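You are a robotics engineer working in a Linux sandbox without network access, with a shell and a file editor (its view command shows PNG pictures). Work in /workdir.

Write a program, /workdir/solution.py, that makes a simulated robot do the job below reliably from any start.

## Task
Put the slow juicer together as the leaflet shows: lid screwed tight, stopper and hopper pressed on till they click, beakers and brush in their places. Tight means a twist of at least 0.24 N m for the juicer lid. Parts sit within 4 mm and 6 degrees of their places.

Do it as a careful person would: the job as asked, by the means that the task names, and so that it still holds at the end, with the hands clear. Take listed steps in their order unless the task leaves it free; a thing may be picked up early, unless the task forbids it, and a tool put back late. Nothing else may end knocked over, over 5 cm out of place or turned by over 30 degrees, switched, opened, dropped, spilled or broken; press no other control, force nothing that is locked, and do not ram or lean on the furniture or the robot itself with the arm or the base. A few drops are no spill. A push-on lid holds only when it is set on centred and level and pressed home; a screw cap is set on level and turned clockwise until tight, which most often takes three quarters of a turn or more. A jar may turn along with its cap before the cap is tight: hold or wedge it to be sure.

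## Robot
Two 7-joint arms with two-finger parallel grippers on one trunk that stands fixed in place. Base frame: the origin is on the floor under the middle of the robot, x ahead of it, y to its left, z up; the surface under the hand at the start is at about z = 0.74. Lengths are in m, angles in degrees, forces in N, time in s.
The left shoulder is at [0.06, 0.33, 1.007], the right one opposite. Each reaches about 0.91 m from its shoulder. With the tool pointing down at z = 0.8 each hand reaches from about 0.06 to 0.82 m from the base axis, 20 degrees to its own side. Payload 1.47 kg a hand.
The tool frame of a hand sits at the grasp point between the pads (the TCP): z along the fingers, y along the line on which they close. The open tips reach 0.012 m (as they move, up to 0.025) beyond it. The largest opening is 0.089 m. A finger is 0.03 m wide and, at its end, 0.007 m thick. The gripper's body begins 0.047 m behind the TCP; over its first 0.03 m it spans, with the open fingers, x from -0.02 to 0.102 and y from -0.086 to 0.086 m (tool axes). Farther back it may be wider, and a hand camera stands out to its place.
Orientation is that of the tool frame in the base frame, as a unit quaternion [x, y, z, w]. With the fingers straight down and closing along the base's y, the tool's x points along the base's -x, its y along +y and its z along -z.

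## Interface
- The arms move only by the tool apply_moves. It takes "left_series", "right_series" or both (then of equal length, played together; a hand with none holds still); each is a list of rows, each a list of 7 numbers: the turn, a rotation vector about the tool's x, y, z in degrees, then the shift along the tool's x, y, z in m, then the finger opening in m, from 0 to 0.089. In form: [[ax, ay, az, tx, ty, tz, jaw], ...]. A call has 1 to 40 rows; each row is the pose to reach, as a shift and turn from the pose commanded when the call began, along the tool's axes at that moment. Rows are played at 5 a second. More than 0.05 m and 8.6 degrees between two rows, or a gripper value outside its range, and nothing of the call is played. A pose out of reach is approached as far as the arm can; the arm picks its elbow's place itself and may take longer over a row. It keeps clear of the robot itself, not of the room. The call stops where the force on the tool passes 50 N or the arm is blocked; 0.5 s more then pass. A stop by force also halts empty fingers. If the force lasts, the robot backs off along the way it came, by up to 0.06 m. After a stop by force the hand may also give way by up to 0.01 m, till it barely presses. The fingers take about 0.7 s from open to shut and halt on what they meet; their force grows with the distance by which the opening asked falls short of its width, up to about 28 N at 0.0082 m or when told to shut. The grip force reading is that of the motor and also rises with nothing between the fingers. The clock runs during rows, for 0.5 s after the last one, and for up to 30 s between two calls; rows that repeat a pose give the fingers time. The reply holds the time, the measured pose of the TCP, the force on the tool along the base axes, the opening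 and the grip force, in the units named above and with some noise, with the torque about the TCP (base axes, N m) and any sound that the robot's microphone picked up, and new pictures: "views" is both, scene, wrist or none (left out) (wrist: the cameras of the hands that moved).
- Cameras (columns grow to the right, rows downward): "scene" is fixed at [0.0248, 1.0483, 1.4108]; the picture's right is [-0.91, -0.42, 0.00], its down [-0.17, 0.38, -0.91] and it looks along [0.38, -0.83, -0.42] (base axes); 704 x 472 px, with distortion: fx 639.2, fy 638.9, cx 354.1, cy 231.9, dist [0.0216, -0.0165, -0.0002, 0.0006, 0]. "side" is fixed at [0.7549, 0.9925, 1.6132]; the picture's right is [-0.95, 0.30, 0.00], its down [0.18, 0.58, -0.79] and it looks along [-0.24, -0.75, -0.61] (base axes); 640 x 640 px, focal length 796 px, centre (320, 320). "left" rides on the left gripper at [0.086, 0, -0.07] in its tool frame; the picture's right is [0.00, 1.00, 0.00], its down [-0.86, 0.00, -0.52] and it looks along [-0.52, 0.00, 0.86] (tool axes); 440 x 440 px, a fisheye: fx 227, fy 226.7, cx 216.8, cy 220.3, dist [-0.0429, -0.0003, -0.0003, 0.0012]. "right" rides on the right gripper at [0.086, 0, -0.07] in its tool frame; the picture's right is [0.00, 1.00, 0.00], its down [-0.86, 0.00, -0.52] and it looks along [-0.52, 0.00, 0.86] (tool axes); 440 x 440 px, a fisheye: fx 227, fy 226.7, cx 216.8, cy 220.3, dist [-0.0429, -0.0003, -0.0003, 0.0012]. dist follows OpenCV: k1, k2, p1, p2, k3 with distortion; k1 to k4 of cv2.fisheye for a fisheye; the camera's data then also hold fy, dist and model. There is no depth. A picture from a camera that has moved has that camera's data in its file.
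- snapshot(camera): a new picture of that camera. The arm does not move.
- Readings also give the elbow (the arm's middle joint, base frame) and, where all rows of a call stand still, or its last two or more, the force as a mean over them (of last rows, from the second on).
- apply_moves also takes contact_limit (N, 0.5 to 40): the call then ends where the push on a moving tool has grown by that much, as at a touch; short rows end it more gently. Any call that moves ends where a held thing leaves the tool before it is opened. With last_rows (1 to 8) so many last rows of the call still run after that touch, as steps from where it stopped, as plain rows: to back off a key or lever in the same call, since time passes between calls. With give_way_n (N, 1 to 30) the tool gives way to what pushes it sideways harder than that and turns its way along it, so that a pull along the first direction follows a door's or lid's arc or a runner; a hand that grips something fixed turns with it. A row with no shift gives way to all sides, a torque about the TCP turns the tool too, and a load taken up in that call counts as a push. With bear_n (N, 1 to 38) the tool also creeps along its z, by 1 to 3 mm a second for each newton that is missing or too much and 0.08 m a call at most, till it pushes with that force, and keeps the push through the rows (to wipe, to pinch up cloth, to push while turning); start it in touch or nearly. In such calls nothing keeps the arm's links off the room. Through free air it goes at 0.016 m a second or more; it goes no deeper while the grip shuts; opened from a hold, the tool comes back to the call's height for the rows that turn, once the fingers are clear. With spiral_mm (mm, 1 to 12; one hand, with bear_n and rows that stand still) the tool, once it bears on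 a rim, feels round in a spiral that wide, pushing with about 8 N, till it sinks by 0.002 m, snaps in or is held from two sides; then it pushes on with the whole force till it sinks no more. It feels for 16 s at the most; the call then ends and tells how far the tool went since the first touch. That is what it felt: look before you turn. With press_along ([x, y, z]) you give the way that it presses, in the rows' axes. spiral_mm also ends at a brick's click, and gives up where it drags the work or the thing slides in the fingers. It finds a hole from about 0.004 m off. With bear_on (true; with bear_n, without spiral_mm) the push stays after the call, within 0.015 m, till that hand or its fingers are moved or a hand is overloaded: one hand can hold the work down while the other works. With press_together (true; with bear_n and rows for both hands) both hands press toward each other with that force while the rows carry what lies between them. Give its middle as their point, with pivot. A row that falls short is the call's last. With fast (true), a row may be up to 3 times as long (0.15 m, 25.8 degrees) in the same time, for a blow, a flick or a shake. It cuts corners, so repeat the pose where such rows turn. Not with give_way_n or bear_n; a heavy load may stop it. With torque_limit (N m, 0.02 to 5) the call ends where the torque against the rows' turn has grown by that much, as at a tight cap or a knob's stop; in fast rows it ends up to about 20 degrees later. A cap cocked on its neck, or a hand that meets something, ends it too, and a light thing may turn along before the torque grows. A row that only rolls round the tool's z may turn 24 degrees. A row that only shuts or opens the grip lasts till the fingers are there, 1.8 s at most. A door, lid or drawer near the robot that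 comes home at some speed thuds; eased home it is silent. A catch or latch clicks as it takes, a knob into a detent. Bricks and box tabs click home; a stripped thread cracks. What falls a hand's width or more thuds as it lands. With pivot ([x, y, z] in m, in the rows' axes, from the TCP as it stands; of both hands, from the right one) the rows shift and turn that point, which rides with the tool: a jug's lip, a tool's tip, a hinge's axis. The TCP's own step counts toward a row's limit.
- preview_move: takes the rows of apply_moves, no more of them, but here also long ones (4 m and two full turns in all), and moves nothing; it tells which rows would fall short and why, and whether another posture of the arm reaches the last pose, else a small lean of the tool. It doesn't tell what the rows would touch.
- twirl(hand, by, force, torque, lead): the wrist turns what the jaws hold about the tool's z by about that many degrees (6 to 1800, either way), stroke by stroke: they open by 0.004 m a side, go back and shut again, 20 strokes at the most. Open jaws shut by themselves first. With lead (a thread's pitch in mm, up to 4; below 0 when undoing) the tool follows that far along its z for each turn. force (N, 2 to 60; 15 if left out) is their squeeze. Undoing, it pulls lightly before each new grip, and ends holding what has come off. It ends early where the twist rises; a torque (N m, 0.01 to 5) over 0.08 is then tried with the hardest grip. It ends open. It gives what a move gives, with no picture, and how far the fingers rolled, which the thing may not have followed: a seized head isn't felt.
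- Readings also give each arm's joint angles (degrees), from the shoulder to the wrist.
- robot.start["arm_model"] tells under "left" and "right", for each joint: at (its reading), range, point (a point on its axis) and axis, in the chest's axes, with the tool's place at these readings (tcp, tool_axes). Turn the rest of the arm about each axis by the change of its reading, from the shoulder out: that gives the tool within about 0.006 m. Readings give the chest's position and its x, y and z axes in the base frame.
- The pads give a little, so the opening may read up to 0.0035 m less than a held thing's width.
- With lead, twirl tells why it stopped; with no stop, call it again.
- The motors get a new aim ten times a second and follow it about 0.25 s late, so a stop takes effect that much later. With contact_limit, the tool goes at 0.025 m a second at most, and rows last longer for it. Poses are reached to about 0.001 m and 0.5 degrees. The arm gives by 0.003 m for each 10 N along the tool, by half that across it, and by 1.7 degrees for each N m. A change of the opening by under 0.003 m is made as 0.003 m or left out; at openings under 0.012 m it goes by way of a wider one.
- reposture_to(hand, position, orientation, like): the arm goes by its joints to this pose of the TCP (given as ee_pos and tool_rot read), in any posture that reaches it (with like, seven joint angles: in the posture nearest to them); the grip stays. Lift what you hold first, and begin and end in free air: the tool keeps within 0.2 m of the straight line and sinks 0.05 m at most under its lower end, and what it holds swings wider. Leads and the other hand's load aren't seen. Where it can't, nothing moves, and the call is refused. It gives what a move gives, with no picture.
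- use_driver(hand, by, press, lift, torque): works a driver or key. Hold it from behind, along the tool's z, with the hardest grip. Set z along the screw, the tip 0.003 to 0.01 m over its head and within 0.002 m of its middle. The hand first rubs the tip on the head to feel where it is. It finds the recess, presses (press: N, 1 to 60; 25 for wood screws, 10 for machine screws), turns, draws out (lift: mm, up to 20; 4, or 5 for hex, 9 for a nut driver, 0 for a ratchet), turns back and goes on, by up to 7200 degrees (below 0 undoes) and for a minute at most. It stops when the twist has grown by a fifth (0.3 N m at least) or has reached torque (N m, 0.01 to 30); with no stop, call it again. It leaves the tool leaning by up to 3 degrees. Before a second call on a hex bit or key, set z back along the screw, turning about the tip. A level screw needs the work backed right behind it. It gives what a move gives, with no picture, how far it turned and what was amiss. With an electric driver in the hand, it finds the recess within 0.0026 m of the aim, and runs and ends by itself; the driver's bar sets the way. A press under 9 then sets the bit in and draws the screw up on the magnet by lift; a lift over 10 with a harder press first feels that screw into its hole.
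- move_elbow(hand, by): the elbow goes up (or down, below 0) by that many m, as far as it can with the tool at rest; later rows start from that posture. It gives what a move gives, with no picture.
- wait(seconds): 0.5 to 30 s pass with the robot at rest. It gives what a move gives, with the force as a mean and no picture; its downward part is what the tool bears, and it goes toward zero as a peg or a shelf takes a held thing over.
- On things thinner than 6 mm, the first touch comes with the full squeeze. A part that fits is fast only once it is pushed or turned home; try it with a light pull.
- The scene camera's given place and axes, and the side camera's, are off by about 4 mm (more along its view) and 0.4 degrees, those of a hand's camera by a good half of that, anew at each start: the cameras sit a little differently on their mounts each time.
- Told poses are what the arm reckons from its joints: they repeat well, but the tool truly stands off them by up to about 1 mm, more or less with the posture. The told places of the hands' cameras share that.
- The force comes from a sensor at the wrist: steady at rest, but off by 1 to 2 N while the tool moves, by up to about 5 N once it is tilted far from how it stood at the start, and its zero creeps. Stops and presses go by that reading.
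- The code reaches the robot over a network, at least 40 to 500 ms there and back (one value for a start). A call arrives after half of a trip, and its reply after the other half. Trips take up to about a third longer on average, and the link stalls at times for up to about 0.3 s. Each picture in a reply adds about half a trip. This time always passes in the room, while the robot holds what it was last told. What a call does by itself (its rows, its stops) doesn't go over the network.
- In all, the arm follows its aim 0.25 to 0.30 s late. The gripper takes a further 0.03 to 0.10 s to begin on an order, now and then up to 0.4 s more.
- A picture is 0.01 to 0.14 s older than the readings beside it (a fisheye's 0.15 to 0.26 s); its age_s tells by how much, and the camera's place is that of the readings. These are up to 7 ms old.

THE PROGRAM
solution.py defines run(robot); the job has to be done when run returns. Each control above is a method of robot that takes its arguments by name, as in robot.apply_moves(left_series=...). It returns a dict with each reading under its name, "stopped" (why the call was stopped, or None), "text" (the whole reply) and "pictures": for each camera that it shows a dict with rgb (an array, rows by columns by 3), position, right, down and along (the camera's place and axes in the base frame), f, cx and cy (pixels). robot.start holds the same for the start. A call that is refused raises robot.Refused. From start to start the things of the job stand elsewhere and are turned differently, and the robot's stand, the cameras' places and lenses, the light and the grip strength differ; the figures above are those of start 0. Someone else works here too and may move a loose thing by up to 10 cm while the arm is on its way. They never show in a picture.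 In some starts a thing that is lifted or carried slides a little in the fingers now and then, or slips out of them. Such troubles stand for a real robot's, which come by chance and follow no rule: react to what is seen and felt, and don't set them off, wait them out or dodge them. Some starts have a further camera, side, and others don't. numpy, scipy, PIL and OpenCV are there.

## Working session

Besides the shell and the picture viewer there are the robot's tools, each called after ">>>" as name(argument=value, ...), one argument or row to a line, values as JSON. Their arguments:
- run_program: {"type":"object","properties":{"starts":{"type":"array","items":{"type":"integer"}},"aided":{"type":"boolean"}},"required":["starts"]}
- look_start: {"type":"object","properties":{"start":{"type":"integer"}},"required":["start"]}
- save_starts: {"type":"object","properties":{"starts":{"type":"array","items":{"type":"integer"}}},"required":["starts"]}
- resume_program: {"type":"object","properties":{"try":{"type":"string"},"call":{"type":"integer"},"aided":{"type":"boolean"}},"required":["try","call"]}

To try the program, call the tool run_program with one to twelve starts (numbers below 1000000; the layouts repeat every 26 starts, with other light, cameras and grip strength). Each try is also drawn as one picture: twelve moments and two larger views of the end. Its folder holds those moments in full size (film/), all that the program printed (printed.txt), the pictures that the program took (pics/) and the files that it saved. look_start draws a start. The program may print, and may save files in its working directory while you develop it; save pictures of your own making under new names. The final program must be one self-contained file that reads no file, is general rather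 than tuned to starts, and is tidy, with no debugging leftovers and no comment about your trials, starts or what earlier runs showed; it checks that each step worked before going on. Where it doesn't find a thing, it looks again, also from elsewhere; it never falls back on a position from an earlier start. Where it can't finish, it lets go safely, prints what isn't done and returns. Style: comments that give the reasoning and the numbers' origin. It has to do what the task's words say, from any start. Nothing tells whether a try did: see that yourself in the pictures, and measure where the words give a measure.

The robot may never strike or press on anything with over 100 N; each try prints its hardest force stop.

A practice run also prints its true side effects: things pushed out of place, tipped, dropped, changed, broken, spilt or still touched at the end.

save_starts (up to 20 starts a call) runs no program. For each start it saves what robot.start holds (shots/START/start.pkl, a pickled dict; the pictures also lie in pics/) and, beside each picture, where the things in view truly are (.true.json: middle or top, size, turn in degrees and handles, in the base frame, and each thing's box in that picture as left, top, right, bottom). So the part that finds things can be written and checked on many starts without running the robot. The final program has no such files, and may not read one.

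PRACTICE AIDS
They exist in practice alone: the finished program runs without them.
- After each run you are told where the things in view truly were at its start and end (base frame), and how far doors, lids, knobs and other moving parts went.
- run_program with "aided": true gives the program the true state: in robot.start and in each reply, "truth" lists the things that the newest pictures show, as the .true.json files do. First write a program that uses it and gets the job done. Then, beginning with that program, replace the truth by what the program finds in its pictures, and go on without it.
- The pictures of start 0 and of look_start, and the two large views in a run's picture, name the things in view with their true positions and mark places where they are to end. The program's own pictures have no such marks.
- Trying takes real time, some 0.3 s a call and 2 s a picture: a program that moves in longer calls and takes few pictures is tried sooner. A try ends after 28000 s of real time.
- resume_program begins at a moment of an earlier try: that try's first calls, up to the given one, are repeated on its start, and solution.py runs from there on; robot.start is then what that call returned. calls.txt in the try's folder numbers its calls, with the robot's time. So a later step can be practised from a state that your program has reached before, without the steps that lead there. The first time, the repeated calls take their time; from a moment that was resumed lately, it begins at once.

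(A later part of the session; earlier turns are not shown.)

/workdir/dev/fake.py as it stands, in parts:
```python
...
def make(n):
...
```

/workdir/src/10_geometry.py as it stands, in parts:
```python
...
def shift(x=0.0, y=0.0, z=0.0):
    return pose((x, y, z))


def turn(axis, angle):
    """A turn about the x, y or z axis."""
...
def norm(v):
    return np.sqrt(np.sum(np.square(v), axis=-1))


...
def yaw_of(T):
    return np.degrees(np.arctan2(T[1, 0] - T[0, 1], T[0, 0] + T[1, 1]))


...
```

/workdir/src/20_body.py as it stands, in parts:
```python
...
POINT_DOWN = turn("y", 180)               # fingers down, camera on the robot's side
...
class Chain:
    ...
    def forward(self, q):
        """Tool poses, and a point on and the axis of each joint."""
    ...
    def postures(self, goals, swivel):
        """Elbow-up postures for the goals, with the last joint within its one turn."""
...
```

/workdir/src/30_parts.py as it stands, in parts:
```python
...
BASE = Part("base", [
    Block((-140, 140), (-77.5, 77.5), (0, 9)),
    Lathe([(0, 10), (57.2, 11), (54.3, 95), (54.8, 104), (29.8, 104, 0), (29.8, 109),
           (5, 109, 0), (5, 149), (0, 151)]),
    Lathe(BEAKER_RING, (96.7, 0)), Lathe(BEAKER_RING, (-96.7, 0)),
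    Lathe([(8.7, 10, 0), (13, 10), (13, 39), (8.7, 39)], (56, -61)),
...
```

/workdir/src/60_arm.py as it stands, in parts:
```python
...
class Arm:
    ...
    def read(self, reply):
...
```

```bash
cd /workdir && cat src/50_world.py src/60_arm.py
```

```text
# ---------------------------------------------------------------------------
# What is known of the room
# ---------------------------------------------------------------------------

AMPLE = 0.03                              # more clearance than this is worth nothing more
LEAFLET = Solid(Block((0, 306), (-205, 205), (-8, 0)))            # x runs up the sheet
LEAFLET_LEAN = turn("y", -60)
DOOR_POST = Solid(Block((80, 200), (-50, 15), (0, 900)))          # stands proud of the wall


class World:
    def __init__(self):
        self.at = {}                      # the pose of each part that is in no hand
        self.fitted = {BASE}
        self.wall = None                  # y of the wall on the right
        self.leaflet = None

    def things(self, without=None):
        return [(part.solid, T) for part, T in self.at.items() if part is not without]

    def gaps(self, middles, radii, without=None):
        """Clearance of each ball. What is known less well counts as that much thicker."""
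        radii = np.broadcast_to(radii, middles.shape[:-1])
        gaps = np.minimum(middles[..., 2] - TABLE, middles[..., 1] - self.wall - 6 * MM) - radii
        things = [(part.solid, T, 0 if part in self.fitted else 3 * MM)
                  for part, T in self.at.items() if part is not without]
        things.append((DOOR_POST, standing(0, self.wall), 6 * MM))
        if self.leaflet is not None:
            things.append((LEAFLET, self.leaflet, 6 * MM))
        for solid, T, doubt in things:
            away = middles - carry(T, solid.middle)[0]
            near = np.einsum("...i,...i", away, away) < (solid.size + radii + AMPLE) ** 2
            if near.any():
                distance = solid.distance(carry(inverse(T), middles[near]))
                gaps[near] = np.minimum(gaps[near], distance - radii[near] - doubt)
        return np.minimum(gaps, AMPLE)

    def hand_gap(self, tools, balls, without=None):
        return self.gaps(carry(tools, balls[:, :3]), balls[:, 3], without).min(-1)


# ---------------------------------------------------------------------------
# One arm: its calls to the robot, and the planning of its ways
# ---------------------------------------------------------------------------

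class Setback(Exception):
    """A step did not go as planned; look again and have another try."""


def ball_gap(middles, radii, others, other_radii):
    """The least gap between two sets of balls, for each of n postures."""
    squares = (np.sum(middles ** 2, -1)[..., None] + np.sum(others ** 2, -1)[..., None, :]
               - 2 * middles @ np.swapaxes(others, -1, -2))
    return (np.sqrt(np.abs(squares)) - radii[:, None] - other_radii).min((-1, -2))


class Arm:
    def __init__(self, robot, side, world):
        self.robot, self.side, self.world = robot, side, world
        self.chain = Chain(robot.start, side)
        self.inward = -np.sign(self.chain.shoulder[1])
        self.column = self.chain.shoulder - np.outer([0.0, 0.07, 0.14, 0.21], UP)
        self.other = None
        self.mount = np.zeros(6)
        self.jaw = OPEN
        self.held = self.hold = None      # the part in the fingers, and its pose in the tool frame
        self.read(robot.start)
        # At rest the hand hangs close before its own shoulder, clear of the other arm's work.
        rest = pose(self.chain.shoulder + [0.24, 0, 0.04]) @ turn("z", 180) @ POINT_DOWN
        self.resting = self.chain.postures(rest[None], np.radians([10 * self.inward]))[0][0]

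    # -- calls

    def read(self, reply):
        def own(key):
            return np.array(reply[f"{self.side}_{key}"])

        self.T = pose(own("ee_pos"), Rotation.from_quat(own("tool_rot")).as_matrix())
        self.aim = self.T                 # the pose from which the next rows count
        self.q, self.width = np.radians(own("joint angles")), float(own("width"))
        self.force, self.torque = own("wrist_force"), own("torque")
        self.stopped, self.text = reply["stopped"], reply["text"]

    def play(self, poses, **options):
        rows = inverse(self.aim) @ np.array(poses)
        spins = Rotation.from_matrix(rows[:, :3, :3]).as_rotvec(degrees=True)
        series = np.c_[spins, rows[:, :3, 3], np.full(len(rows), self.jaw)].tolist()
        self.read(self.robot.apply_moves(**{f"{self.side}_series": series}, **options))
        # The reading comes while the tool is still settling on the last row, by up to 1 mm.
        if not self.stopped and "bear_n" not in options and apart(self.T, poses[-1])[0] < 4 * MM:
            self.aim = poses[-1]

    def line(self, A, B, step):
        distance, angle = apart(A, B)
        count = int(max(distance / step, angle / 6)) + 1
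        return [between(A, B, (k + 1) / count) for k in range(count)]

    def move(self, *goals, step=0.02, **options):
        """Straight from goal to goal, a step a row. Tells whether nothing stopped it."""
        poses = [T for A, B in zip((self.aim, *goals), goals) for T in self.line(A, B, step)]
        for first in range(0, len(poses), 40):
            self.play(poses[first:first + 40], **options)
            if self.stopped:
                return False
        return True

    def set_jaw(self, jaw):
        self.jaw = min(jaw, OPEN)
        self.play([self.aim])

    def wait(self, seconds=0.5):
        self.read(self.robot.wait(seconds=seconds))

    def look(self):
        self.wait()                       # a picture is up to 0.26 s older than its readings
        picture = self.robot.snapshot(camera=self.side)["pictures"][self.side]
        return View(picture, self.mount, self.T, self.width)

    # -- clearance

    def balls(self):
        """Balls over the hand and what it holds, in the tool frame."""
        balls = hand_balls(self.width)
        if self.held:
            load = carry(self.hold, self.held.solid.points)
            balls = np.vstack([balls, np.c_[load, np.full(len(load), 2 * MM)]])
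        return balls

    def body(self, q):
        """Middles and radii of a few balls over the whole arm, for the other one to avoid."""
        tools, points, axes = self.chain.forward(q[None])
        links, radii = self.chain.link_balls(points, axes)
        return (np.vstack([links[0], self.column, carry(tools[0], HAND_HULL[:, :3])]),
                np.r_[radii, [COLUMN] * len(self.column), HAND_HULL[:, 3]])

    def gap(self, q, other, balls=None):
        """Clearance of postures from the robot itself and, for links and balls, from the room."""
        tools, points, axes = self.chain.forward(q)
        links, radii = self.chain.link_balls(points, axes)
        sizes = HAND_HULL if balls is None else balls
        hand = carry(tools, sizes[:, :3])
        gaps = [self.world.gaps(links, radii).min(1),
                ball_gap(links, radii, *other) - 0.02,
                ball_gap(hand, sizes[:, 3], *other) - 0.02,
                ball_gap(hand, sizes[:, 3], links[:, :4], radii[:4]) - 0.01,
                ball_gap(hand, sizes[:, 3], self.column, COLUMN) - 0.01]
        if balls is not None:
            gaps.append(self.world.gaps(hand, balls[:, 3]).min(1))
        return np.minimum.reduce(gaps)

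    # -- planning

    def reach(self, paths, cost, other=None):
        """For each path of tool poses (n x m), the best posture to begin it in, and its cost.

        The cost adds to the one given, and is infinite where the arm cannot follow.
        """
        other = self.other.body(self.other.resting if other is None else other)
        swivels = self.inward * np.array([10.0, 30.0, 55.0, -15.0])
        costs = np.full((len(paths), len(swivels)), np.inf)
        firsts = np.zeros((*costs.shape, 7))
        path, choice = np.nonzero(np.isfinite(cost)[:, None] & (costs > 0))
        if len(path):
            first, able = self.chain.postures(paths[path, 0], np.radians(swivels[choice]))
            q, gap, bend = first, AMPLE, np.inf
            for goals in np.swapaxes(paths[path], 0, 1):
                q, reached = self.chain.solve(q, goals, rounds=7)
                able &= reached & self.chain.easy(q)
                gap, bend = np.minimum(gap, self.gap(q, other)), np.minimum(bend, q[:, 3])
            stretch = np.maximum(0, 1 - np.degrees(bend) / 60)
            costs[path, choice] = np.where(able & (gap > 4 * MM), cost[path] + 0.15 * choice
                                           + 3 * (1 - gap / AMPLE) + 3 * stretch, np.inf)
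            firsts[path, choice] = first
        return firsts[np.arange(len(paths)), costs.argmin(1)], costs.min(1)

    def detours(self, q, other, balls):
        """Free postures above q and drawn in from it toward the middle of the arm's room."""
        tool = self.chain.forward(q[None])[0][0]
        inward = unit((self.chain.shoulder + [0.33, 0.2 * self.inward, 0] - tool[:3, 3]) * [1, 1, 0])
        goals = np.array([pose(rise * UP + pull * inward) @ tool
                          for rise in (0.0, 0.06, 0.13, 0.21, 0.3) for pull in (0.0, 0.08, 0.2)])[1:]
        found, reached = self.chain.solve(np.tile(q, (len(goals), 1)), goals, rounds=14)
        return list(found[reached & self.chain.easy(found) & (self.gap(found, other, balls) > 0)])

    def route(self, goal):
        """The quickest clear way to a posture: the postures to pass, joint by joint."""
        other, balls = self.other.body(self.other.q), self.balls()
        nodes = [self.q, goal]
        ends = self.chain.forward(np.array(nodes))[0][:, :3, 3]
        at_ends = self.gap(np.array(nodes), other, balls)
        choices = []
        for end in (self.q, goal):
            found = self.detours(end, other, balls)
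            choices.append([()] + [(len(nodes) + k,) for k in range(len(found))])
            nodes += found

        @cache
        def clear(a, b):
            count = int(np.abs(nodes[b] - nodes[a]) @ LEVERS / 0.02) + 3
            q = np.linspace(nodes[a], nodes[b], count)
            path = self.chain.forward(q)[0][:, :3, 3]
            # Stay well within what reposture_to allows, so that it has no cause to go another way.
            if (norm(path - np.linspace(path[0], path[-1], count)).max() > 0.13
                    or path[:, 2].min() < path[[0, -1], 2].min() - 0.03):
                return False
            # Close to a tight end the way may be as tight; farther off it keeps 2 cm.
            need = np.min(at_ends - 3 * MM + 0.1 * norm(path[:, None] - ends), 1).clip(None, 0.02)
            return all((self.gap(q[k::3], other, balls) >= need[k::3]).all() for k in range(3))

        def seconds(way):                 # a call takes 1.2 s and another for each 0.9 rad
            moves = np.diff([nodes[k] for k in way], axis=0)
            return np.sum(1.2 + np.abs(moves).max(1) / 0.9 + 0.2 * norm(moves))

        for way in sorted(((0, *a, *b, 1) for a in choices[0] for b in choices[1]), key=seconds):
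            if all(clear(a, b) for a, b in zip(way, way[1:])):
                return [nodes[k] for k in way[1:]]
        raise Setback(f"no clear way for the {self.side} arm")

    def travel(self, goal):
        if np.abs(goal - self.q).max() < np.radians(2):
            return
        for q in self.route(goal):
            tool = self.chain.forward(q[None])[0][0]
            self.read(self.robot.reposture_to(
                hand=self.side, position=tool[:3, 3].tolist(), like=np.degrees(q).tolist(),
                orientation=Rotation.from_matrix(tool[:3, :3]).as_quat().tolist()))
            if self.stopped or apart(self.T, tool)[0] > 0.01:
                raise Setback(f"the {self.side} arm was held up: {self.stopped}")

    def rest(self):
        self.travel(self.resting)

    def go(self, tools, cost=None):
        """Travel to the handiest of some tool poses, with the other arm out of the way."""
        tools = np.array(tools)
        clear = self.world.hand_gap(tools, self.balls()) > 0.01
        q, cost = self.reach(tools[:, None], np.where(clear, 0 if cost is None else cost, np.inf))
        best = np.argmin(cost + 0.2 * norm(q - self.q))
        if not np.isfinite(cost[best]):
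            raise Setback(f"out of the {self.side} arm's reach")
        self.other.rest()
        self.travel(q[best])
```

```bash
cd /workdir && cat src/70_job.py dev/hooks.py dev/build.sh dev/resume.py dev/pr.sh
```

```text
# ---------------------------------------------------------------------------
# The job
# ---------------------------------------------------------------------------

BACK = 0.055                              # the hand looks from this far back along its fingers
LIFT = 0.03


def level(T):
    """The frame at T's origin with the base's axes."""
    return pose(T[:3, 3])


class Job:
    def __init__(self, robot):
        self.robot, self.world = robot, World()
        self.left, self.right = self.arms = [Arm(robot, side, self.world) for side in ("left", "right")]
        self.left.other, self.right.other = self.right, self.left

    # -- looking

    def survey(self):
        self.world.wall = -0.49
        views = {}
        for arm in self.arms:
            views[arm] = []
            side = -arm.inward
            for x, y, z, yaw in ((0.42, 0.16, 1.04, 90), (0.44, 0.2, 1.02, 180), (0.62, 0.2, 1.04, 270),
                                 (0.64, 0.2, 1.02, 45)):
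                arm.go([shift(x, side * y, z) @ turn("z", side * yaw) @ POINT_DOWN])
                views[arm].append(arm.look())
        self.find_all(views)
        for arm in self.arms:
            arm.mount = calibrate(views[arm], arm.mount, self.world.things())
        for part in self.world.at:
            self.see_standing(views[self.left] + views[self.right], part)

    def scene(self, without):
        """The (solid, pose) of all that can hide something."""
        return self.world.things(without) + [(arm.held.solid, arm.T @ arm.hold)
                                             for arm in self.arms if arm.held not in (None, without)]

    def see_standing(self, views, part, reach=4):
        T = self.world.at[part]
        turns = 3 if part.period else 0
        seen = fit(views, part.solid, T, self.scene(part), pose(carry(T, part.solid.middle)[0]),
                   twist(reach, reach, about_z=turns),
                   twist(steps(reach, 1), steps(reach, 1), about_z=steps(2 * turns, 1.5)))
        if seen.score > 0.25:
            self.world.at[part] = seen.T
        return seen

    def see_held(self, arm, view):
        part = arm.held
        seen = fit([view], part.solid, arm.T @ arm.hold, self.scene(part), arm.T @ part.grip.point,
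                   twist(1.5, 1, 1, 1, 3, 0), twist(x=steps(4.5, 1.5), z=steps(4.5, 1.5), about_y=steps(9, 1.5)))
        if seen.score > 0.25:
            arm.hold = inverse(arm.T) @ seen.T
        return seen

    def see_fitted(self, views, part):
        T = self.world.at[part]
        seen = fit(views, part.solid, T, self.scene(part), T,
                   twist(1.5, 1.5, 4, 2, 2, 2 if part.period else 0), twist(z=steps(12, 1)))
        return seen

    # -- planning

    def hand_cost(self, part, tools, lift):
        """How tight it is for the hand to hold a part at these tool poses; infinite if it can't.

        The open hand comes or goes along its fingers, the shut one straight up or down.
        """
        world, grip = self.world, part.grip
        backs = np.array([shift(z=-d) for d in np.linspace(0, BACK, 4)])
        lifts = np.array([shift(z=h) for h in np.linspace(0, lift, 3)])
        gap = np.minimum(world.hand_gap(tools[:, None] @ backs, hand_balls(grip.open), part).min(1),
                         world.hand_gap(lifts @ tools[:, None], hand_balls(grip.width), part).min(1))
        palm = world.hand_gap(tools, PALM_BALLS).clip(None, 0.02)
        return np.where((gap > 0.3 * MM) & (palm > 3 * MM),
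                        2 * (1 - gap.clip(None, 0.01) / 0.01) + 2 * (1 - palm / 0.02), np.inf)

    def plan(self, part, seat):
        """The best arm, grip and posture to take a part, so that it can also be put on its seat."""
        grips = part.grip.tools
        shape = grips.shape[:2]
        picks, puts = ((T @ grips).reshape(-1, 4, 4) for T in (self.world.at[part], seat))
        pick_cost = self.hand_cost(part, picks, LIFT) + np.repeat(part.grip.rank, shape[1])
        put_cost = self.hand_cost(part, puts, part.free)
        keeps_turn = (AROUND[:, None] - AROUND) % (part is not BRUSH and part.period or 1) == 0
        plans = []
        for arm in self.arms:
            q0, cost0 = arm.reach(np.stack([picks @ shift(z=-BACK), picks, shift(z=LIFT) @ picks], 1), pick_cost)
            q1, cost1 = arm.reach(np.stack([shift(z=part.free) @ puts, puts, puts @ shift(z=-BACK)], 1), put_cost)
            cost0 = cost0 + 0.1 * norm(q0 - arm.q)
            q0, q1 = q0.reshape(*shape, 1, 7), q1.reshape(shape[0], 1, -1, 7)
            cost = cost0.reshape(*shape, 1) + cost1.reshape(shape[0], 1, -1) + 0.2 * norm(q1 - q0)
            cost[:, ~keeps_turn] = np.inf
            style, side, _ = best = np.unravel_index(np.argmin(cost), cost.shape)
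            plans.append((cost[best], arm, grips[style, side], q0[style, side, 0]))
        return min(plans, key=lambda plan: plan[0])

    def seat(self, part):
        return self.world.at[part.host] @ part.place

    # -- steps

    def take(self, part):
        cost, arm, grip, q = self.plan(part, self.seat(part))
        if not np.isfinite(cost):
            raise Setback("no grip")
        arm.other.rest()
        arm.set_jaw(part.grip.open)
        arm.travel(q)
        self.see_standing([arm.look()], part, 8)
        tool = self.world.at[part] @ grip
        if not arm.move(tool @ shift(z=-0.035), tool, contact_limit=6):
            arm.move(tool @ shift(z=-BACK))
            raise Setback("the fingers met something")
        arm.set_jaw(0)
        arm.wait()
        arm.held, arm.hold = part, inverse(arm.T) @ self.world.at.pop(part)
        arm.move(shift(z=LIFT) @ arm.aim, step=0.006)
        self.see_held(arm, arm.look())
        return arm

    def put(self, arm):
        part = arm.held
        yaws = np.arange(0, 360, part is not BRUSH and part.period or 15)
        puts = np.array([self.seat(part) @ turn("z", yaw) for yaw in yaws]) @ inverse(arm.hold)
        q, cost = arm.reach(np.stack([shift(z=part.free) @ puts, puts, puts @ shift(z=-BACK)], 1),
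                            self.hand_cost(part, shift(z=2 * MM) @ puts, part.free))
        best = np.argmin(cost + 0.2 * norm(q - arm.q))
        if not np.isfinite(cost[best]):
            raise Setback("no way to put it")
        arm.travel(q[best])
        view = arm.look()
        self.see_held(arm, view)
        self.see_standing([view], part.host, 2)
        tool = self.seat(part) @ turn("z", yaws[best]) @ inverse(arm.hold)
        arm.move(shift(z=part.free - 8 * MM) @ tool)
        if arm.move(shift(z=part.meets + 6 * MM) @ tool, contact_limit=4):
            arm.move(shift(z=-5 * MM) @ tool, step=2 * MM, contact_limit=4)
        arm.wait()
        print("  short", (arm.T[2, 3] - tool[2, 3]) / MM)
        if arm.T[2, 3] - tool[2, 3] > 7 * MM and part is not LID:
            arm.play([arm.aim] * 5, bear_n=8, spiral_mm=3)
        if part in (STOPPER, HOPPER):
            arm.play([arm.aim] * 5, bear_n=8)
        T = arm.T @ arm.hold
        self.world.at[part] = shift(*T[:2, 3], self.seat(part)[2, 3]) @ turn('z', yaw_of(T))
        self.world.fitted.add(part)
        arm.held = None
        arm.set_jaw(part.grip.open)
        arm.move(arm.aim @ shift(z=-BACK), step=0.012)
        self.see_fitted([arm.look()], part)

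    def run(self):
        self.survey()
        for part in STEPS:
            self.put(self.take(part))


def run(robot):
    Job(robot).run()


# ===== DEV HOOKS =====
import pickle, time, traceback
np.set_printoptions(precision=1, suppress=True, linewidth=200)
TRUE_NAME = {'base': 'juicer base'}
ALL = {p.name: p for p in (BASE,) + STEPS}
LOG = []
STATE = {'truth': None, 'n': 0, 'pic': 0, 't': 0, 'job': None}
OFFS = {'juicing bowl': (-0.0015, 0.0095), 'cleaning brush': (0, 0.0035)}
def true_of(part, truth=None):
    for t in (truth or STATE['truth'] or []):
        if t['name'] == TRUE_NAME.get(part.name, part.name): return t
def centre_of(part, T):
    return carry(T, np.array([*OFFS.get(part.name, (0, 0)), part.solid.height / 2]))[0]
def true_pose(part, t):
    T = turn('z', t['yaw'])
    if part is BRUSH and t['tilt'] > 45: T = T @ turn('x', -90) @ turn('z', 90)
    T[:3, 3] = t['centre'] - centre_of(part, T)
    return T
def descr(part, T):
    c = centre_of(part, T); t = true_of(part)
    s = f"c={c*1e3} yaw={yaw_of(T):.1f} tilt={tilt_of(T):.1f}"
    if t: s += f" | err={(c-t['centre'])*1e3} tyaw={t['yaw']} ttilt={t['tilt']}"
    return s
class Spy:
    def __init__(s, r): s.r = r; s.start = r.start; s.Refused = r.Refused
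    def __getattr__(s, name):
        def call(**kw):
            rep = getattr(s.r, name)(**kw); STATE['n'] += 1
            STATE['t'] = rep.get('time', STATE['t'])
            if name == 'snapshot':
                STATE['truth'] = rep.get('truth'); return rep
            side = kw.get('hand') or ('left' if 'left_series' in kw else 'right' if 'right_series' in kw else STATE.get('side', 'left')); STATE['side'] = side
            extra = [l for l in rep['text'].split('\n') if l and not l.startswith(('time', 'left_', 'right_', 'chest', 'pictures')) and 'joints allow' not in l]
            opts = {k: (len(v) if k.endswith('series') else v) for k, v in kw.items() if k not in ('hand', 'position', 'orientation', 'like')}
            print(f"    #{STATE['n']} t={rep['time']:.1f} {name[:5]} {side[0]} p={np.array(rep[side+'_ee_pos'])*1e3} F={rep[side+'_wrist_force']} M={rep[side+'_torque']} w={rep[side+'_width']*1e3:.1f} q={np.round(rep[side+'_joint angles']).astype(int).tolist()} {opts} {extra or ''}")
            return rep
        return call
def wrap_method(cls, name, after):
    f = getattr(cls, name)
    def g(self, *a, **k):
        t = time.process_time(); r = f(self, *a, **k); after(self, r, time.process_time() - t, *a); return r
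    setattr(cls, name, g)
def _look(arm, view, dt, *a):
    w = arm.world
    LOG.append(dict(n=STATE['n'], side=arm.side, tool=arm.T, jaw=arm.width, mount=arm.mount, truth=STATE['truth'], at={p.name: T for p, T in w.at.items()},
                    held=arm.held and arm.held.name, hold=arm.hold, fitted=[p.name for p in w.fitted], wall=w.wall, leaflet=w.leaflet,
                    mounts={a.side: a.mount for a in (arm, arm.other)}, jaws={a.side: a.jaw for a in (arm, arm.other)}, cam={k: v for k, v in view.picture.items() if k != 'rgb'}))
def install():
    wrap_method(Arm, 'look', _look)
    wrap_method(Job, 'see_standing', lambda j, r, dt, v, p, *a: print(f"  stand {p.name} s={r.score:.2f} n={r.count} {descr(p, r.T)} {dt:.1f}s"))
    wrap_method(Job, 'see_fitted', lambda j, r, dt, v, p, *a: print(f"  FITTED {p.name} s={r.score:.2f} n={r.count} {descr(p, r.T)}"))
    wrap_method(Job, 'see_held', lambda j, r, dt, arm, v, *a: print(f"  held {arm.held.name} s={r.score:.2f} n={r.count} {descr(arm.held, r.T)}"))
    wrap_method(Job, 'plan', lambda j, r, dt, p, *a: print(f"PLAN {p.name} cost={r[0]:.1f} {r[1].side} lean={180-tilt_of(r[2]):.0f} {dt:.1f}s"))
def _find_all(job, views):
    for part in ALL.values():
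        for l in LOG:
            t = true_of(part, l['truth'])
            if t:
                job.world.at[part] = T = true_pose(part, t)
                if part is not BRUSH: T[2, 3] = TABLE
    y = [t for l in LOG for t in l['truth'] if t['name'] == 'juicer leaflet'][0]['centre'][1]
    job.world.leaflet = standing(0.815, y) @ LEAFLET_LEAN; job.world.wall = y - 0.47
if not hasattr(Job, 'find_all'): Job.find_all = _find_all
def restore(job, l):
    w = job.world; w.at = {ALL[n]: T for n, T in l['at'].items()}; w.fitted = {ALL[n] for n in l['fitted']}; w.wall, w.leaflet = l['wall'], l['leaflet']
    STATE['n'] = l['n']
    for a in job.arms:
        a.mount, a.jaw = l['mounts'][a.side], l['jaws'][a.side]
        if a.side == l['side'] and l['held']: a.held, a.hold = ALL[l['held']], l['hold']
    return job.left if l['side'] == 'left' else job.right
RESUME = None
_run = run
def run(robot):
    install()
    try:
        spy = Spy(robot)
        if RESUME:
            l, st = pickle.loads(__import__('base64').b64decode(RESUME))
            spy.start = {**st, **robot.wait(seconds=0.5)}; job = Job(spy); arm = restore(job, l); STATE['n'] += 1
            go_on(job, arm)
        else:
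            _run(spy)
    except Exception:
        print(traceback.format_exc())
    pickle.dump(LOG, open('log.pkl', 'wb'))
    print('cpu', time.process_time()); print(' ' * 2600)
#!/bin/sh
# build.sh [dev [extra.py]]
cd /workdir; cat src/*.py > solution.py
if [ "$1" = dev ]; then cat dev/hooks.py $2 >> solution.py; fi
python -c "import solution"; rm -rf __pycache__
# resume.py RUN CALL extra.py : dev build that goes on from the look with that call number; extra.py defines go_on(job, arm)
import sys,glob,pickle,base64,os
d=glob.glob(f'/workdir/runs/{int(sys.argv[1]):03d}_*')[0]; L=pickle.load(open(d+'/log.pkl','rb'))
l=[l for l in L if l['n']==int(sys.argv[2])][0]
st=pickle.load(open(f"/workdir/shots/{int(''.join(c for c in d.split('start')[1].split('_')[0] if c.isdigit()))%26}/start.pkl",'rb')); st={k:st[k] for k in ('arm_model','chest position','chest axes')}
os.system(f'/workdir/dev/build.sh dev {sys.argv[3]}')
open('/workdir/solution.py','a').write(f"\nRESUME = {base64.b64encode(pickle.dumps((l,st)))!r}\n")
#!/bin/sh
# pr.sh RUN : compact print-out
sed -e 's/ q=\[[^]]*\]//; s/_series//; s/: the force on the tool changed by as much as was asked.*/ TOUCH/; s/; the commanded pose[^]]*//; s/  */ /g; s/contact_limit/cl/; s/'"'"'\(left\|right\)'"'"': //' /workdir/runs/$(printf %03d $1)_*/printed.txt | sed "s/'size': [^]]*\], //g; s/'name': //g; s/, 'foot_top_z'[^}]*//g"
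```

```bash
cd /workdir && cat dev/common.py dev/show.py dev/sfit.py dev/fake.py dev/p1.py; cat /tmp/b.py; ls runs
```

```text
import json,glob,pickle,numpy as np,cv2
def truth(s):
    T={}
    for f in glob.glob(f'/workdir/shots/{s}/pics/*.true.json'):
        for t in json.load(open(f))['things']:
            T[(t['name'],tuple(t['centre']))]=t
    return list(T.values())
def start(s): return pickle.load(open(f'/workdir/shots/{s}/start.pkl','rb'))
def project(cam,P):
    P=np.asarray(P,float); d=P-cam['position']
    x=d@cam['right']; y=d@cam['down']; z=d@cam['along']
    fy=cam.get('fy',cam['f'])
    if cam.get('model')=='fisheye':
        r=np.hypot(x,y)+1e-12; th=np.arctan2(r,z); k=cam['dist']; t2=th*th
        td=th*(1+t2*(k[0]+t2*(k[1]+t2*(k[2]+t2*k[3]))))
        u=td*x/r; v=td*y/r
    else:
        u=x/z; v=y/z
        if 'dist' in cam:
            k=cam['dist']; r2=u*u+v*v; g=1+r2*(k[0]+r2*(k[1]+r2*k[4]))
            u,v=u*g+2*k[2]*u*v+k[3]*(r2+2*u*u), v*g+k[2]*(r2+2*v*v)+2*k[3]*u*v
    return np.stack([cam['cx']+cam['f']*u,cam['cy']+fy*v],-1)
def ray(cam,uv):
    uv=np.asarray(uv,float); fy=cam.get('fy',cam['f'])
    u=(uv[...,0]-cam['cx'])/cam['f']; v=(uv[...,1]-cam['cy'])/fy
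    if cam.get('model')=='fisheye':
        td=np.hypot(u,v)+1e-12; th=td.copy(); k=cam['dist']
        for _ in range(10):
            t2=th*th; th=td/(1+t2*(k[0]+t2*(k[1]+t2*(k[2]+t2*k[3]))))
        x=np.sin(th)*u/td; y=np.sin(th)*v/td; z=np.cos(th)
    else:
        x,y=u,v
        if 'dist' in cam:
            k=cam['dist']
            for _ in range(8):
                r2=x*x+y*y; g=1+r2*(k[0]+r2*(k[1]+r2*k[4]))
                x,y=(u-2*k[2]*x*y-k[3]*(r2+2*x*x))/g,(v-k[2]*(r2+2*y*y)-2*k[3]*x*y)/g
        z=np.ones_like(x)
    d=np.multiply.outer(x,cam['right'])+np.multiply.outer(y,cam['down'])+np.multiply.outer(z,cam['along'])
    return d/np.linalg.norm(d,axis=-1,keepdims=True)
def onplane(cam,uv,z):
    d=ray(cam,uv); t=(z-cam['position'][2])/d[...,2]
    return cam['position']+d*np.asarray(t)[...,None]
def tri(obs):
    A=np.zeros((3,3));b=np.zeros(3)
    for cam,uv in obs:
        d=ray(cam,uv); M=np.eye(3)-np.outer(d,d); A+=M; b+=M@cam['position']
    return np.linalg.solve(A,b)
def loadpics(run,cams=('left','right')):
    out=[]
    for f in sorted(glob.glob(f'/workdir/runs/{run}*/pics/*.png')):
        if not any(f.endswith(c+'.png') for c in cams): continue
        c=json.load(open(f[:-4]+'.json'))
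        for k in ('position','right','down','along'): c[k]=np.array(c[k])
        c['rgb']=cv2.imread(f)[...,::-1].copy(); c['file']=f; c['name']=f.split('/')[-1][:-4]
        out.append(c)
    return out
def topview(cam,z=0.74,x0=-0.1,x1=1.2,y0=-0.8,y1=0.7,res=0.002,grid=0.1):
    xs=np.arange(x1,x0,-res); ys=np.arange(y1,y0,-res)
    Y,X=np.meshgrid(ys,xs); uv=project(cam,np.stack([X,Y,np.full_like(X,z)],-1)).astype(np.float32)
    im=cv2.remap(cam['rgb'],uv[...,0],uv[...,1],cv2.INTER_CUBIC)[...,::-1].copy()
    if grid:
        for x in np.arange(np.ceil(x0/grid)*grid,x1,grid):
            r=int(round((x1-x)/res)); cv2.line(im,(0,r),(im.shape[1],r),(0,200,200),1); cv2.putText(im,f'{x:.2f}',(0,r-2),0,0.4,(0,255,255))
        for y in np.arange(np.ceil(y0/grid)*grid,y1,grid):
            r=int(round((y1-y)/res)); cv2.line(im,(r,0),(r,im.shape[0]),(0,200,200),1); cv2.putText(im,f'{y:.2f}',(r+1,10),0,0.4,(0,255,255))
    return im
def sheet(ims,n,name='v/a.png'):
    h=max(i.shape[0] for i in ims); w=max(i.shape[1] for i in ims)
    ims=[cv2.copyMakeBorder(i,0,h-i.shape[0],0,w-i.shape[1],0) for i in ims]
    while len(ims)%n: ims.append(np.zeros_like(ims[0]))
    cv2.imwrite('/workdir/'+name,np.vstack([np.hstack(ims[i:i+n]) for i in range(0,len(ims),n)]))
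def planeview(cam,o,ex,ey,u0,u1,v0,v1,res=0.00025,gamma=0.7,grid=0.01):
    us=np.arange(u0,u1,res); vs=np.arange(v1,v0,-res); U,V=np.meshgrid(us,vs)
    X=np.array(o)+U[...,None]*np.array(ex)+V[...,None]*np.array(ey)
    uv=project(cam,X).astype(np.float32)
    im=cv2.remap(cam['rgb'],uv[...,0],uv[...,1],cv2.INTER_CUBIC)[...,::-1]
    im=(255*(im/255.)**gamma).astype(np.uint8).copy()
    for u in np.arange(np.ceil(u0/grid),u1/grid):
        c=int(round((u*grid-u0)/res))
        if u%2==0: cv2.putText(im,f'{u*grid*1000:.0f}',(c-8,10),0,0.35,(0,255,255))
        for v in np.arange(np.ceil(v0/grid),v1/grid):
            r=int(round((v1-v*grid)/res)); cv2.drawMarker(im,(c,r),(0,255,255),cv2.MARKER_CROSS,3 if u and v else 7)
            if u==0: cv2.putText(im,f'{v*grid*1000:.0f}',(0,r+4),0,0.35,(0,255,255))
    return im
def axisview(cam,c,w=0.06,h=0.11,z0=-0.02,**k):
    d=np.array(c[:2])-cam['position'][:2]; d/=np.linalg.norm(d)
    return planeview(cam,[c[0],c[1],0.74],[d[1],-d[0],0],[0,0,1],-w,w,z0,h,**k)
# show.py run i j k ... : wrist pictures (index into the run's log) with the believed edges drawn
import sys,glob; sys.path.insert(0,'/workdir/dev')
from common import truth,start,sheet,loadpics
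for f in sorted(glob.glob('/workdir/src/*.py'))+['/workdir/dev/hooks.py']: exec(compile(open(f).read(),f,'exec'))
import json
def load(run):
    d=glob.glob(f'/workdir/runs/{int(run):03d}_*')[0]; L=pickle.load(open(d+'/log.pkl','rb'))
    fs=[f for f in sorted(glob.glob(d+'/pics/*.png')) if f.endswith(('left.png','right.png'))]
    pos=[np.array(json.load(open(f[:-4]+'.json'))['position']) for f in fs]; i=0
    for l in L:
        while i<len(fs) and norm(pos[i]-l['cam']['position'])>2e-4: i+=1
        l['file']=fs[i] if i<len(fs) else None; i+=1
    return L
def view_of(l,mount=None):
    return View(dict(l['cam'],rgb=cv2.imread(l['file'])[...,::-1].copy()),l['mount'] if mount is None else mount,l['tool'],l['jaw'])
def scene_of(l):
    at={ALL[n]:T for n,T in l['at'].items()}
    if l['held']: at[ALL[l['held']]]=l['tool']@l['hold']
    return at
def draw(v,at,parts=None,k=1.5,focus=None,size=None,mask=True):
    size=size or int(440*k); c=np.array([220,220.])
    if focus is not None:
        a=v.project(carry(at[focus],focus.solid.points)); c=(a.min(0)+a.max(0))/2; k=size/((a.max(0)-a.min(0)).max()+24)
    M=np.array([[-k,0,size/2+k*c[0]],[0,-k,size/2+k*c[1]]])
    im=cv2.warpAffine(v.picture['rgb'][...,::-1],M,(size,size),flags=cv2.INTER_CUBIC); im=(255*(im/255.)**0.75).astype(np.uint8)
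    if mask: cv2.drawContours(im,cv2.findContours(np.uint8(cv2.warpAffine(v.usable,M,(size,size))>.5),cv2.RETR_LIST,cv2.CHAIN_APPROX_NONE)[0],-1,(255,0,255))
    for p in (at if parts is None else parts):
        P,D=v.edges(p.solid,at[p],[(o.solid,T) for o,T in at.items() if o is not p])
        if len(P):
            for q in v.project(carry(at[p],P))@M[:,:2].T+M[:,2]: cv2.circle(im,(int(round(q[0]*8)),int(round(q[1]*8))),6,(0,255,255),-1,cv2.LINE_AA,3)
    return im
if __name__=='__main__' and sys.argv[0].endswith('show.py'):
    L=load(sys.argv[1]); ims=[]
    for i in map(int,sys.argv[2:]):
        l=L[i]; im=draw(view_of(l),scene_of(l),k=1.4); cv2.putText(im,f"{i%len(L)} #{l['n']}",(4,16),0,0.6,(0,255,0)); ims.append(im)
    sheet(ims,min(3,len(ims)))
exec(open('/workdir/dev/show.py').read())
def old_views(run='006'):
    out=[]
    for p in loadpics(run):
        side=p['name'].split('_')[1]; p.setdefault('fy',p['f'])
        Rc=np.c_[p['right'],p['down'],p['along']]; Rt=Rc@np.array([[0,1,0],[-.856,0,-.516],[-.516,0,.856]])
        v=View(p,np.zeros(6),pose(p['position']-Rt@CAMERA_AT,Rt),OPEN); v.side=side; v.name=p['name']; out.append(v)
    return out
def scene14():
    views=old_views(); tr=truth(14); at={}
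    for p in ALL.values():
        at[p]=T=true_pose(p,true_of(p,tr))
        if p is not BRUSH: T[2,3]=TABLE
    try: mounts=pickle.load(open('/workdir/v/m14.pkl','rb'))
    except Exception:
        mounts={s:calibrate([v for v in views if v.side==s],np.zeros(6),[(p.solid,T) for p,T in at.items()]) for s in ('left','right') if any(v.side==s for v in views)}; pickle.dump(mounts,open('/workdir/v/m14.pkl','wb'))
    for v in views: v.remount(mounts[v.side])
    return views,at
def near(views,part,T,d=0.28): return [v for v in views if norm(v.eye-carry(T,part.solid.middle)[0])<d]
def shapefit(make,x0,groups,sd=2.0,windows=(3,2.5,2,1.5,1.5),step=0.002):
    """groups: (views,T,others,spread). x in mm"""
    x0=np.array(x0,float); n=len(x0); x=np.zeros(n+6*len(groups)); spread=np.concatenate([np.broadcast_to(sd,n)]+[g[3] for g in groups])
    raw=lambda S,eye:[np.vstack(a) for a in zip(*[e for pc in S for e in pc.edges(eye,step)])]
    for w in windows:
        pcs=make(*(x0+x[:n])); S=Solid(*pcs); dp=[make(*(x0+x[:n]+1e-3*np.eye(n)[k])) for k in range(n)]
        H=np.diag(1/(spread+1e-9)**2); b=H@x; tot=[0,0,0]
        for gi,(views,T0,others,_) in enumerate(groups):
            sl=slice(n+6*gi,n+6*gi+6); T=T0@small(x[sl])
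            for v in views:
                eye=carry(inverse(T),v.eye)[0]; P,D=raw(pcs,eye)
                k=(S.distance(P)>-0.0005)&~S.hides(P,eye); k[k]=v.shows(carry(T,P[k]),others)
                if k.sum()<5: continue
                px,nr,wt=v.match(P[k],D[k],T,w); f=lambda P,T:np.sum((v.project(carry(T,P[k]))-px)*nr,1)
                r=f(P,T); J=np.zeros((len(r),len(x)))
                for j in range(n):
                    Q=raw(dp[j],eye)[0]
                    if len(Q)==len(P): J[:,j]=(f(Q,T)-r)/1e-3
                for j in range(6): J[:,sl.start+j]=(f(P,T0@small(x[sl]+1e-6*np.eye(6)[j]))-r)/1e-6
                wt=wt/(1+(r/(0.4*w))**2); H+=J.T@(J*wt[:,None]); b+=J.T@(wt*r); tot=np.add(tot,[wt@r**2,wt.sum(),len(r)])
        x-=np.linalg.solve(H,b)
    print('x',(x0+x[:n]).round(2).tolist()); print('sd',np.sqrt(np.diag(np.linalg.inv(H)))[:n].round(2).tolist(),'rms %.2f w %.2f'%(np.sqrt(tot[0]/tot[1]),tot[1]/tot[2]))
    return Solid(*make(*(x0+x[:n]))),[g[1]@small(x[n+6*i:n+6*i+6]) for i,g in enumerate(groups)]
def others_of(at,p): return [(o.solid,T) for o,T in at.items() if o is not p]
# kinematic stand-in for the robot: tests the planner offline
import sys,glob; sys.path.insert(0,'/workdir/dev')
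from common import truth,start,sheet,loadpics
for f in sorted(glob.glob('/workdir/src/*.py'))+['/workdir/dev/hooks.py']: exec(compile(open(f).read(),f,'exec'))
class Fake:
    class Refused(Exception): pass
    def __init__(s,n):
        s.start=start(n); s.K={k:Chain(s.start,k) for k in ('left','right')}; s.q={k:s.K[k].rest for k in s.K}; s.w={k:OPEN for k in s.K}; s.t=0; s.job=None; s.calls=0
    def T(s,k): return s.K[k].forward(s.q[k][None])[0][0]
    def rep(s):
        r=dict(stopped=None,text='',time=s.t); s.calls+=1
        for k in s.K:
            T=s.T(k); r.update({k+'_ee_pos':T[:3,3],k+'_tool_rot':Rotation.from_matrix(T[:3,:3]).as_quat(),k+'_joint angles':np.degrees(s.q[k]),k+'_width':s.w[k],k+'_wrist_force':[0,0,0],k+'_torque':[0,0,0]})
        return r
    def wait(s,seconds): s.t+=seconds; return s.rep()
    def reposture_to(s,hand,position,orientation,like):
        s.t+=1.2+np.abs(np.radians(like)-s.q[hand]).max()/0.9; s.q[hand]=np.radians(like); return s.rep()
    def apply_moves(s,**kw):
        for k in s.K:
            if k+'_series' in kw:
                T=s.T(k)
                for row in kw[k+'_series']:
                    q,ok=s.K[k].solve(s.q[k][None],(T@small(np.r_[row[3:6],np.radians(row[:3])]))[None],rounds=9); s.q[k]=q[0]; s.t+=0.2
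                    if not ok[0]: print('   !! short')
                    s.w[k]=max(row[6],s.part.grip.width if row[6]==0 else 0)
        s.t+=0.5; return s.rep()
def make(n):
    r=Fake(n); j=Job(r); tr=truth(n)
    for p in ALL.values():
        t=true_of(p,tr)
        if t:
            j.world.at[p]=T=true_pose(p,t)
            if p is not BRUSH: T[2,3]=TABLE
    y=[t for t in tr if t['name']=='juicer leaflet']
    y=y[0]['centre'][1] if y else {15:-.08,19:-.08,13:-.13,14:-.13,22:-.13}.get(n,-.03)
    j.world.leaflet=standing(0.815,y)@LEAFLET_LEAN; j.world.wall=y-0.47
    return r,j
exec(open('/workdir/dev/fake.py').read())
Arm.look=lambda s:None
for m in ('see_standing','see_held','see_fitted'): setattr(Job,m,lambda *a:None)
import builtins; P=print; print=lambda *a,**k: None if 'short' in str(a[0])[:8] and '!!' not in str(a[0]) else P(*a,**k)
for n in map(int,sys.argv[1:]) if len(sys.argv)>1 else range(26):
    r,j=make(n); out=[]; t0=time.time()
    for p in STEPS:
        r.part=p
        if p not in j.world.at: out.append(p.name[-4:]+':?'); j.world.at[p]=j.seat(p); j.world.fitted.add(p); continue
        pl=j.plan(p,j.seat(p)); s=f"{p.name.split()[0][:3] if 'juicer' not in p.name else p.name[7:10]}:{pl[1].side[0]}{180-tilt_of(pl[2]):.0f}/{pl[0]:.0f}"
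        try: j.put(j.take(p))
        except Setback as e:
            s+=f'[{e}]'
            for a in j.arms: a.held=None
            j.world.at[p]=j.seat(p); j.world.fitted.add(p)
        out.append(s)
    P(n,' '.join(out),f'T={r.t:.0f} calls={r.calls} cpu={time.time()-t0:.0f}',flush=True)
exec(open('/workdir/dev/sfit.py').read())
views,at=scene14(); ims=[]
L=load(10)+load(8)[-2:-1]+load(11)
def groups(p,ls,sp):
    G=[(near(views,p,at[p]),at[p],others_of(at,p),twist(3,3,0,0,0,2))]
    for l in ls:
        t=true_of(p,l['truth']); a=scene_of(l)
        if t and t['tilt']<3:
            T=true_pose(p,t); v=view_of(l)
            if near([v],p,T,0.25): G.append(([v],T,others_of(a,p),sp))
    return G
def show(p,G,S,Ts,idx):
    p.solid=S; items=[(v,T) for g,T in zip(G,Ts) for v in g[0]]; print(len(items))
    for i in idx: v,T=items[i]; ims.append(draw(v,{p:T},focus=p,size=480,mask=False))
def bowl(a,b,c,d,e,f,g,h,i,j,k,l,m,n,o,r,s,t):
    return [Lathe([(6,0,0),(52,0),(52,t),(52,62),(r,62),(r,s),(6,s)]),Block((-a,-50),(-b,b),(c,d)),Block((50,e),(-f,f),(g,h)),Block((-i,i),(50,j),(k,l)),Lathe([(0,d),(m,d),(m,n),(0,n)],(-o,0))]
G=groups(BOWL,L[:14],twist(1,1,.5,.5,.5,.5)); S,Ts=shapefit(bowl,[86,10.5,12,24,83,13,12,28,6.2,71,14,28,4,32,74,49,12,12],G); show(BOWL,G,S,Ts,[0,2,-2,-1])
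def auger(a,b,c,d,e,f,g,h,i,j,k,t):
    return [Lathe([(0,0),(a,0),(b,14,0),(c,52,0),(d,60,0),(e,66,0),(f,84),(0,84)]),Coil((g,h),(i,j),t/20,k)]
G=groups(AUGER,L,twist(1,1,.5,1,1,.5)); S,Ts=shapefit(auger,[19,19,16.5,15,10.5,10.5,13,3,28,49,4.5,46],G); show(AUGER,G,S,Ts,[len(G[0][0])-1,-5,-4,-2])
sheet(ims,4)
002_start1
004_start5
005_start5
006_start14
007_start14
008_start0
009_start0
010_start0
011_start0
012_start0
013_start0
```

View /workdir/start0/pics/000_side.png

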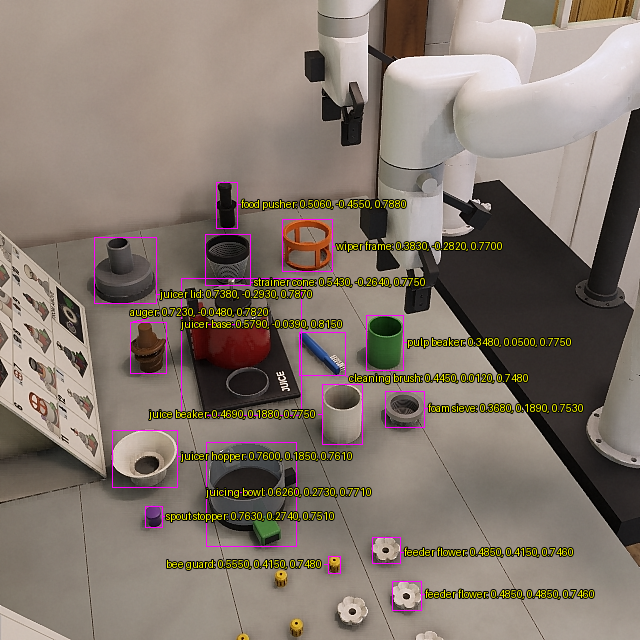

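```bash
cd /workdir && cat > /tmp/r.py <<'E'
exec(open('/workdir/dev/fake.py').read())
for n in range(26):
    r,j=make(n); B=j.world.at[BASE]; out=[]
    j.world.at={BASE:B}
    for z in (0.97,1.035):
        for a in j.arms:
            tools=np.array([shift(*B[:2,3],z)@turn('z',y)@POINT_DOWN for y in (0,90,180,270)])
            q,ok=a.chain.postures(tools,np.radians([10*a.inward]*4))
            T=a.chain.forward(q)[0]
            out.append(f"{a.side[0]}{np.degrees(q[0,3]):.0f}/{norm(T[0,:3,3]-tools[0,:3,3])*1e3:.0f}")
    print(n,B[:2,3].round(3).tolist(),round(yaw_of(B)),out,j.left.chain.shoulder.round(3).tolist())
c=j.left.chain; print(np.degrees(c.low),np.degrees(c.high))
E
python /tmp/r.py
```

```text
0 [0.579, -0.039] -92 ['l68/0', 'r84/0', 'l54/0', 'r73/0'] [0.06, 0.33, 1.007]
1 [0.583, -0.022] -86 ['l71/0', 'r80/0', 'l58/0', 'r69/0'] [0.06, 0.33, 1.007]
2 [0.59, -0.03] -90 ['l66/0', 'r79/0', 'l52/0', 'r68/0'] [0.06, 0.33, 1.007]
3 [0.594, -0.018] -90 ['l68/0', 'r76/0', 'l54/0', 'r64/0'] [0.06, 0.33, 1.007]
4 [0.643, 0.028] 9 ['l59/0', 'r38/0', 'l39/0', 'r23/11'] [0.06, 0.33, 1.007]
5 [0.584, -0.023] 85 ['l70/0', 'r80/0', 'l57/0', 'r69/0'] [0.06, 0.33, 1.007]
6 [0.603, -0.027] -93 ['l62/0', 'r74/0', 'l45/0', 'r62/0'] [0.06, 0.33, 1.007]
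7 [0.584, -0.028] -89 ['l69/0', 'r80/0', 'l56/0', 'r69/0'] [0.06, 0.33, 1.007]
8 [0.592, -0.04] -91 ['l63/0', 'r80/0', 'l47/0', 'r69/0'] [0.06, 0.33, 1.007]
9 [0.625, -0.006] -83 ['l58/0', 'r61/0', 'l38/0', 'r44/0'] [0.06, 0.33, 1.007]
10 [0.59, -0.03] -90 ['l66/0', 'r79/0', 'l52/0', 'r68/0'] [0.06, 0.33, 1.007]
11 [0.576, -0.012] -91 ['l75/0', 'r80/0', 'l64/0', 'r69/0'] [0.06, 0.33, 1.007]
12 [0.598, -0.028] -86 ['l64/0', 'r76/0', 'l48/0', 'r64/0'] [0.06, 0.33, 1.007]
13 [0.59, -0.13] -90 ['l23/7', 'r92/0', 'l23/19', 'r83/0'] [0.06, 0.33, 1.007]
14 [0.576, -0.127] -89 ['l28/0', 'r96/0', 'l24/14', 'r87/0'] [0.06, 0.33, 1.007]
15 [0.589, -0.082] -91 ['l50/0', 'r87/0', 'l23/4', 'r77/0'] [0.06, 0.33, 1.007]
16 [0.596, -0.028] -94 ['l65/0', 'r77/0', 'l49/0', 'r65/0'] [0.06, 0.33, 1.007]
17 [0.595, -0.03] -87 ['l65/0', 'r77/0', 'l49/0', 'r66/0'] [0.06, 0.33, 1.007]
18 [0.586, -0.048] -91 ['l63/0', 'r83/0', 'l47/0', 'r73/0'] [0.06, 0.33, 1.007]
19 [0.593, -0.072] -97 ['l52/0', 'r85/0', 'l23/2', 'r74/0'] [0.06, 0.33, 1.007]
20 [0.589, -0.015] -90 ['l70/0', 'r77/0', 'l57/0', 'r65/0'] [0.06, 0.33, 1.007]
21 [0.587, -0.025] -93 ['l69/0', 'r79/0', 'l55/0', 'r68/0'] [0.06, 0.33, 1.007]
22 [0.583, -0.115] -89 ['l34/0', 'r93/0', 'l29/19', 'r83/0'] [0.06, 0.33, 1.007]
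23 [0.59, -0.03] -90 ['l67/0', 'r79/0', 'l52/0', 'r68/0'] [0.06, 0.33, 1.007]
24 [0.609, -0.047] -88 ['l53/0', 'r76/0', 'l23/1', 'r64/0'] [0.06, 0.33, 1.007]
25 [0.574, -0.05] -90 ['l67/0', 'r87/0', 'l53/0', 'r77/0'] [0.06, 0.33, 1.007]
[-175. -116. -175.   -3. -175.  -95. -175.] [175. 118. 175. 181. 175. 178. 175.]
```

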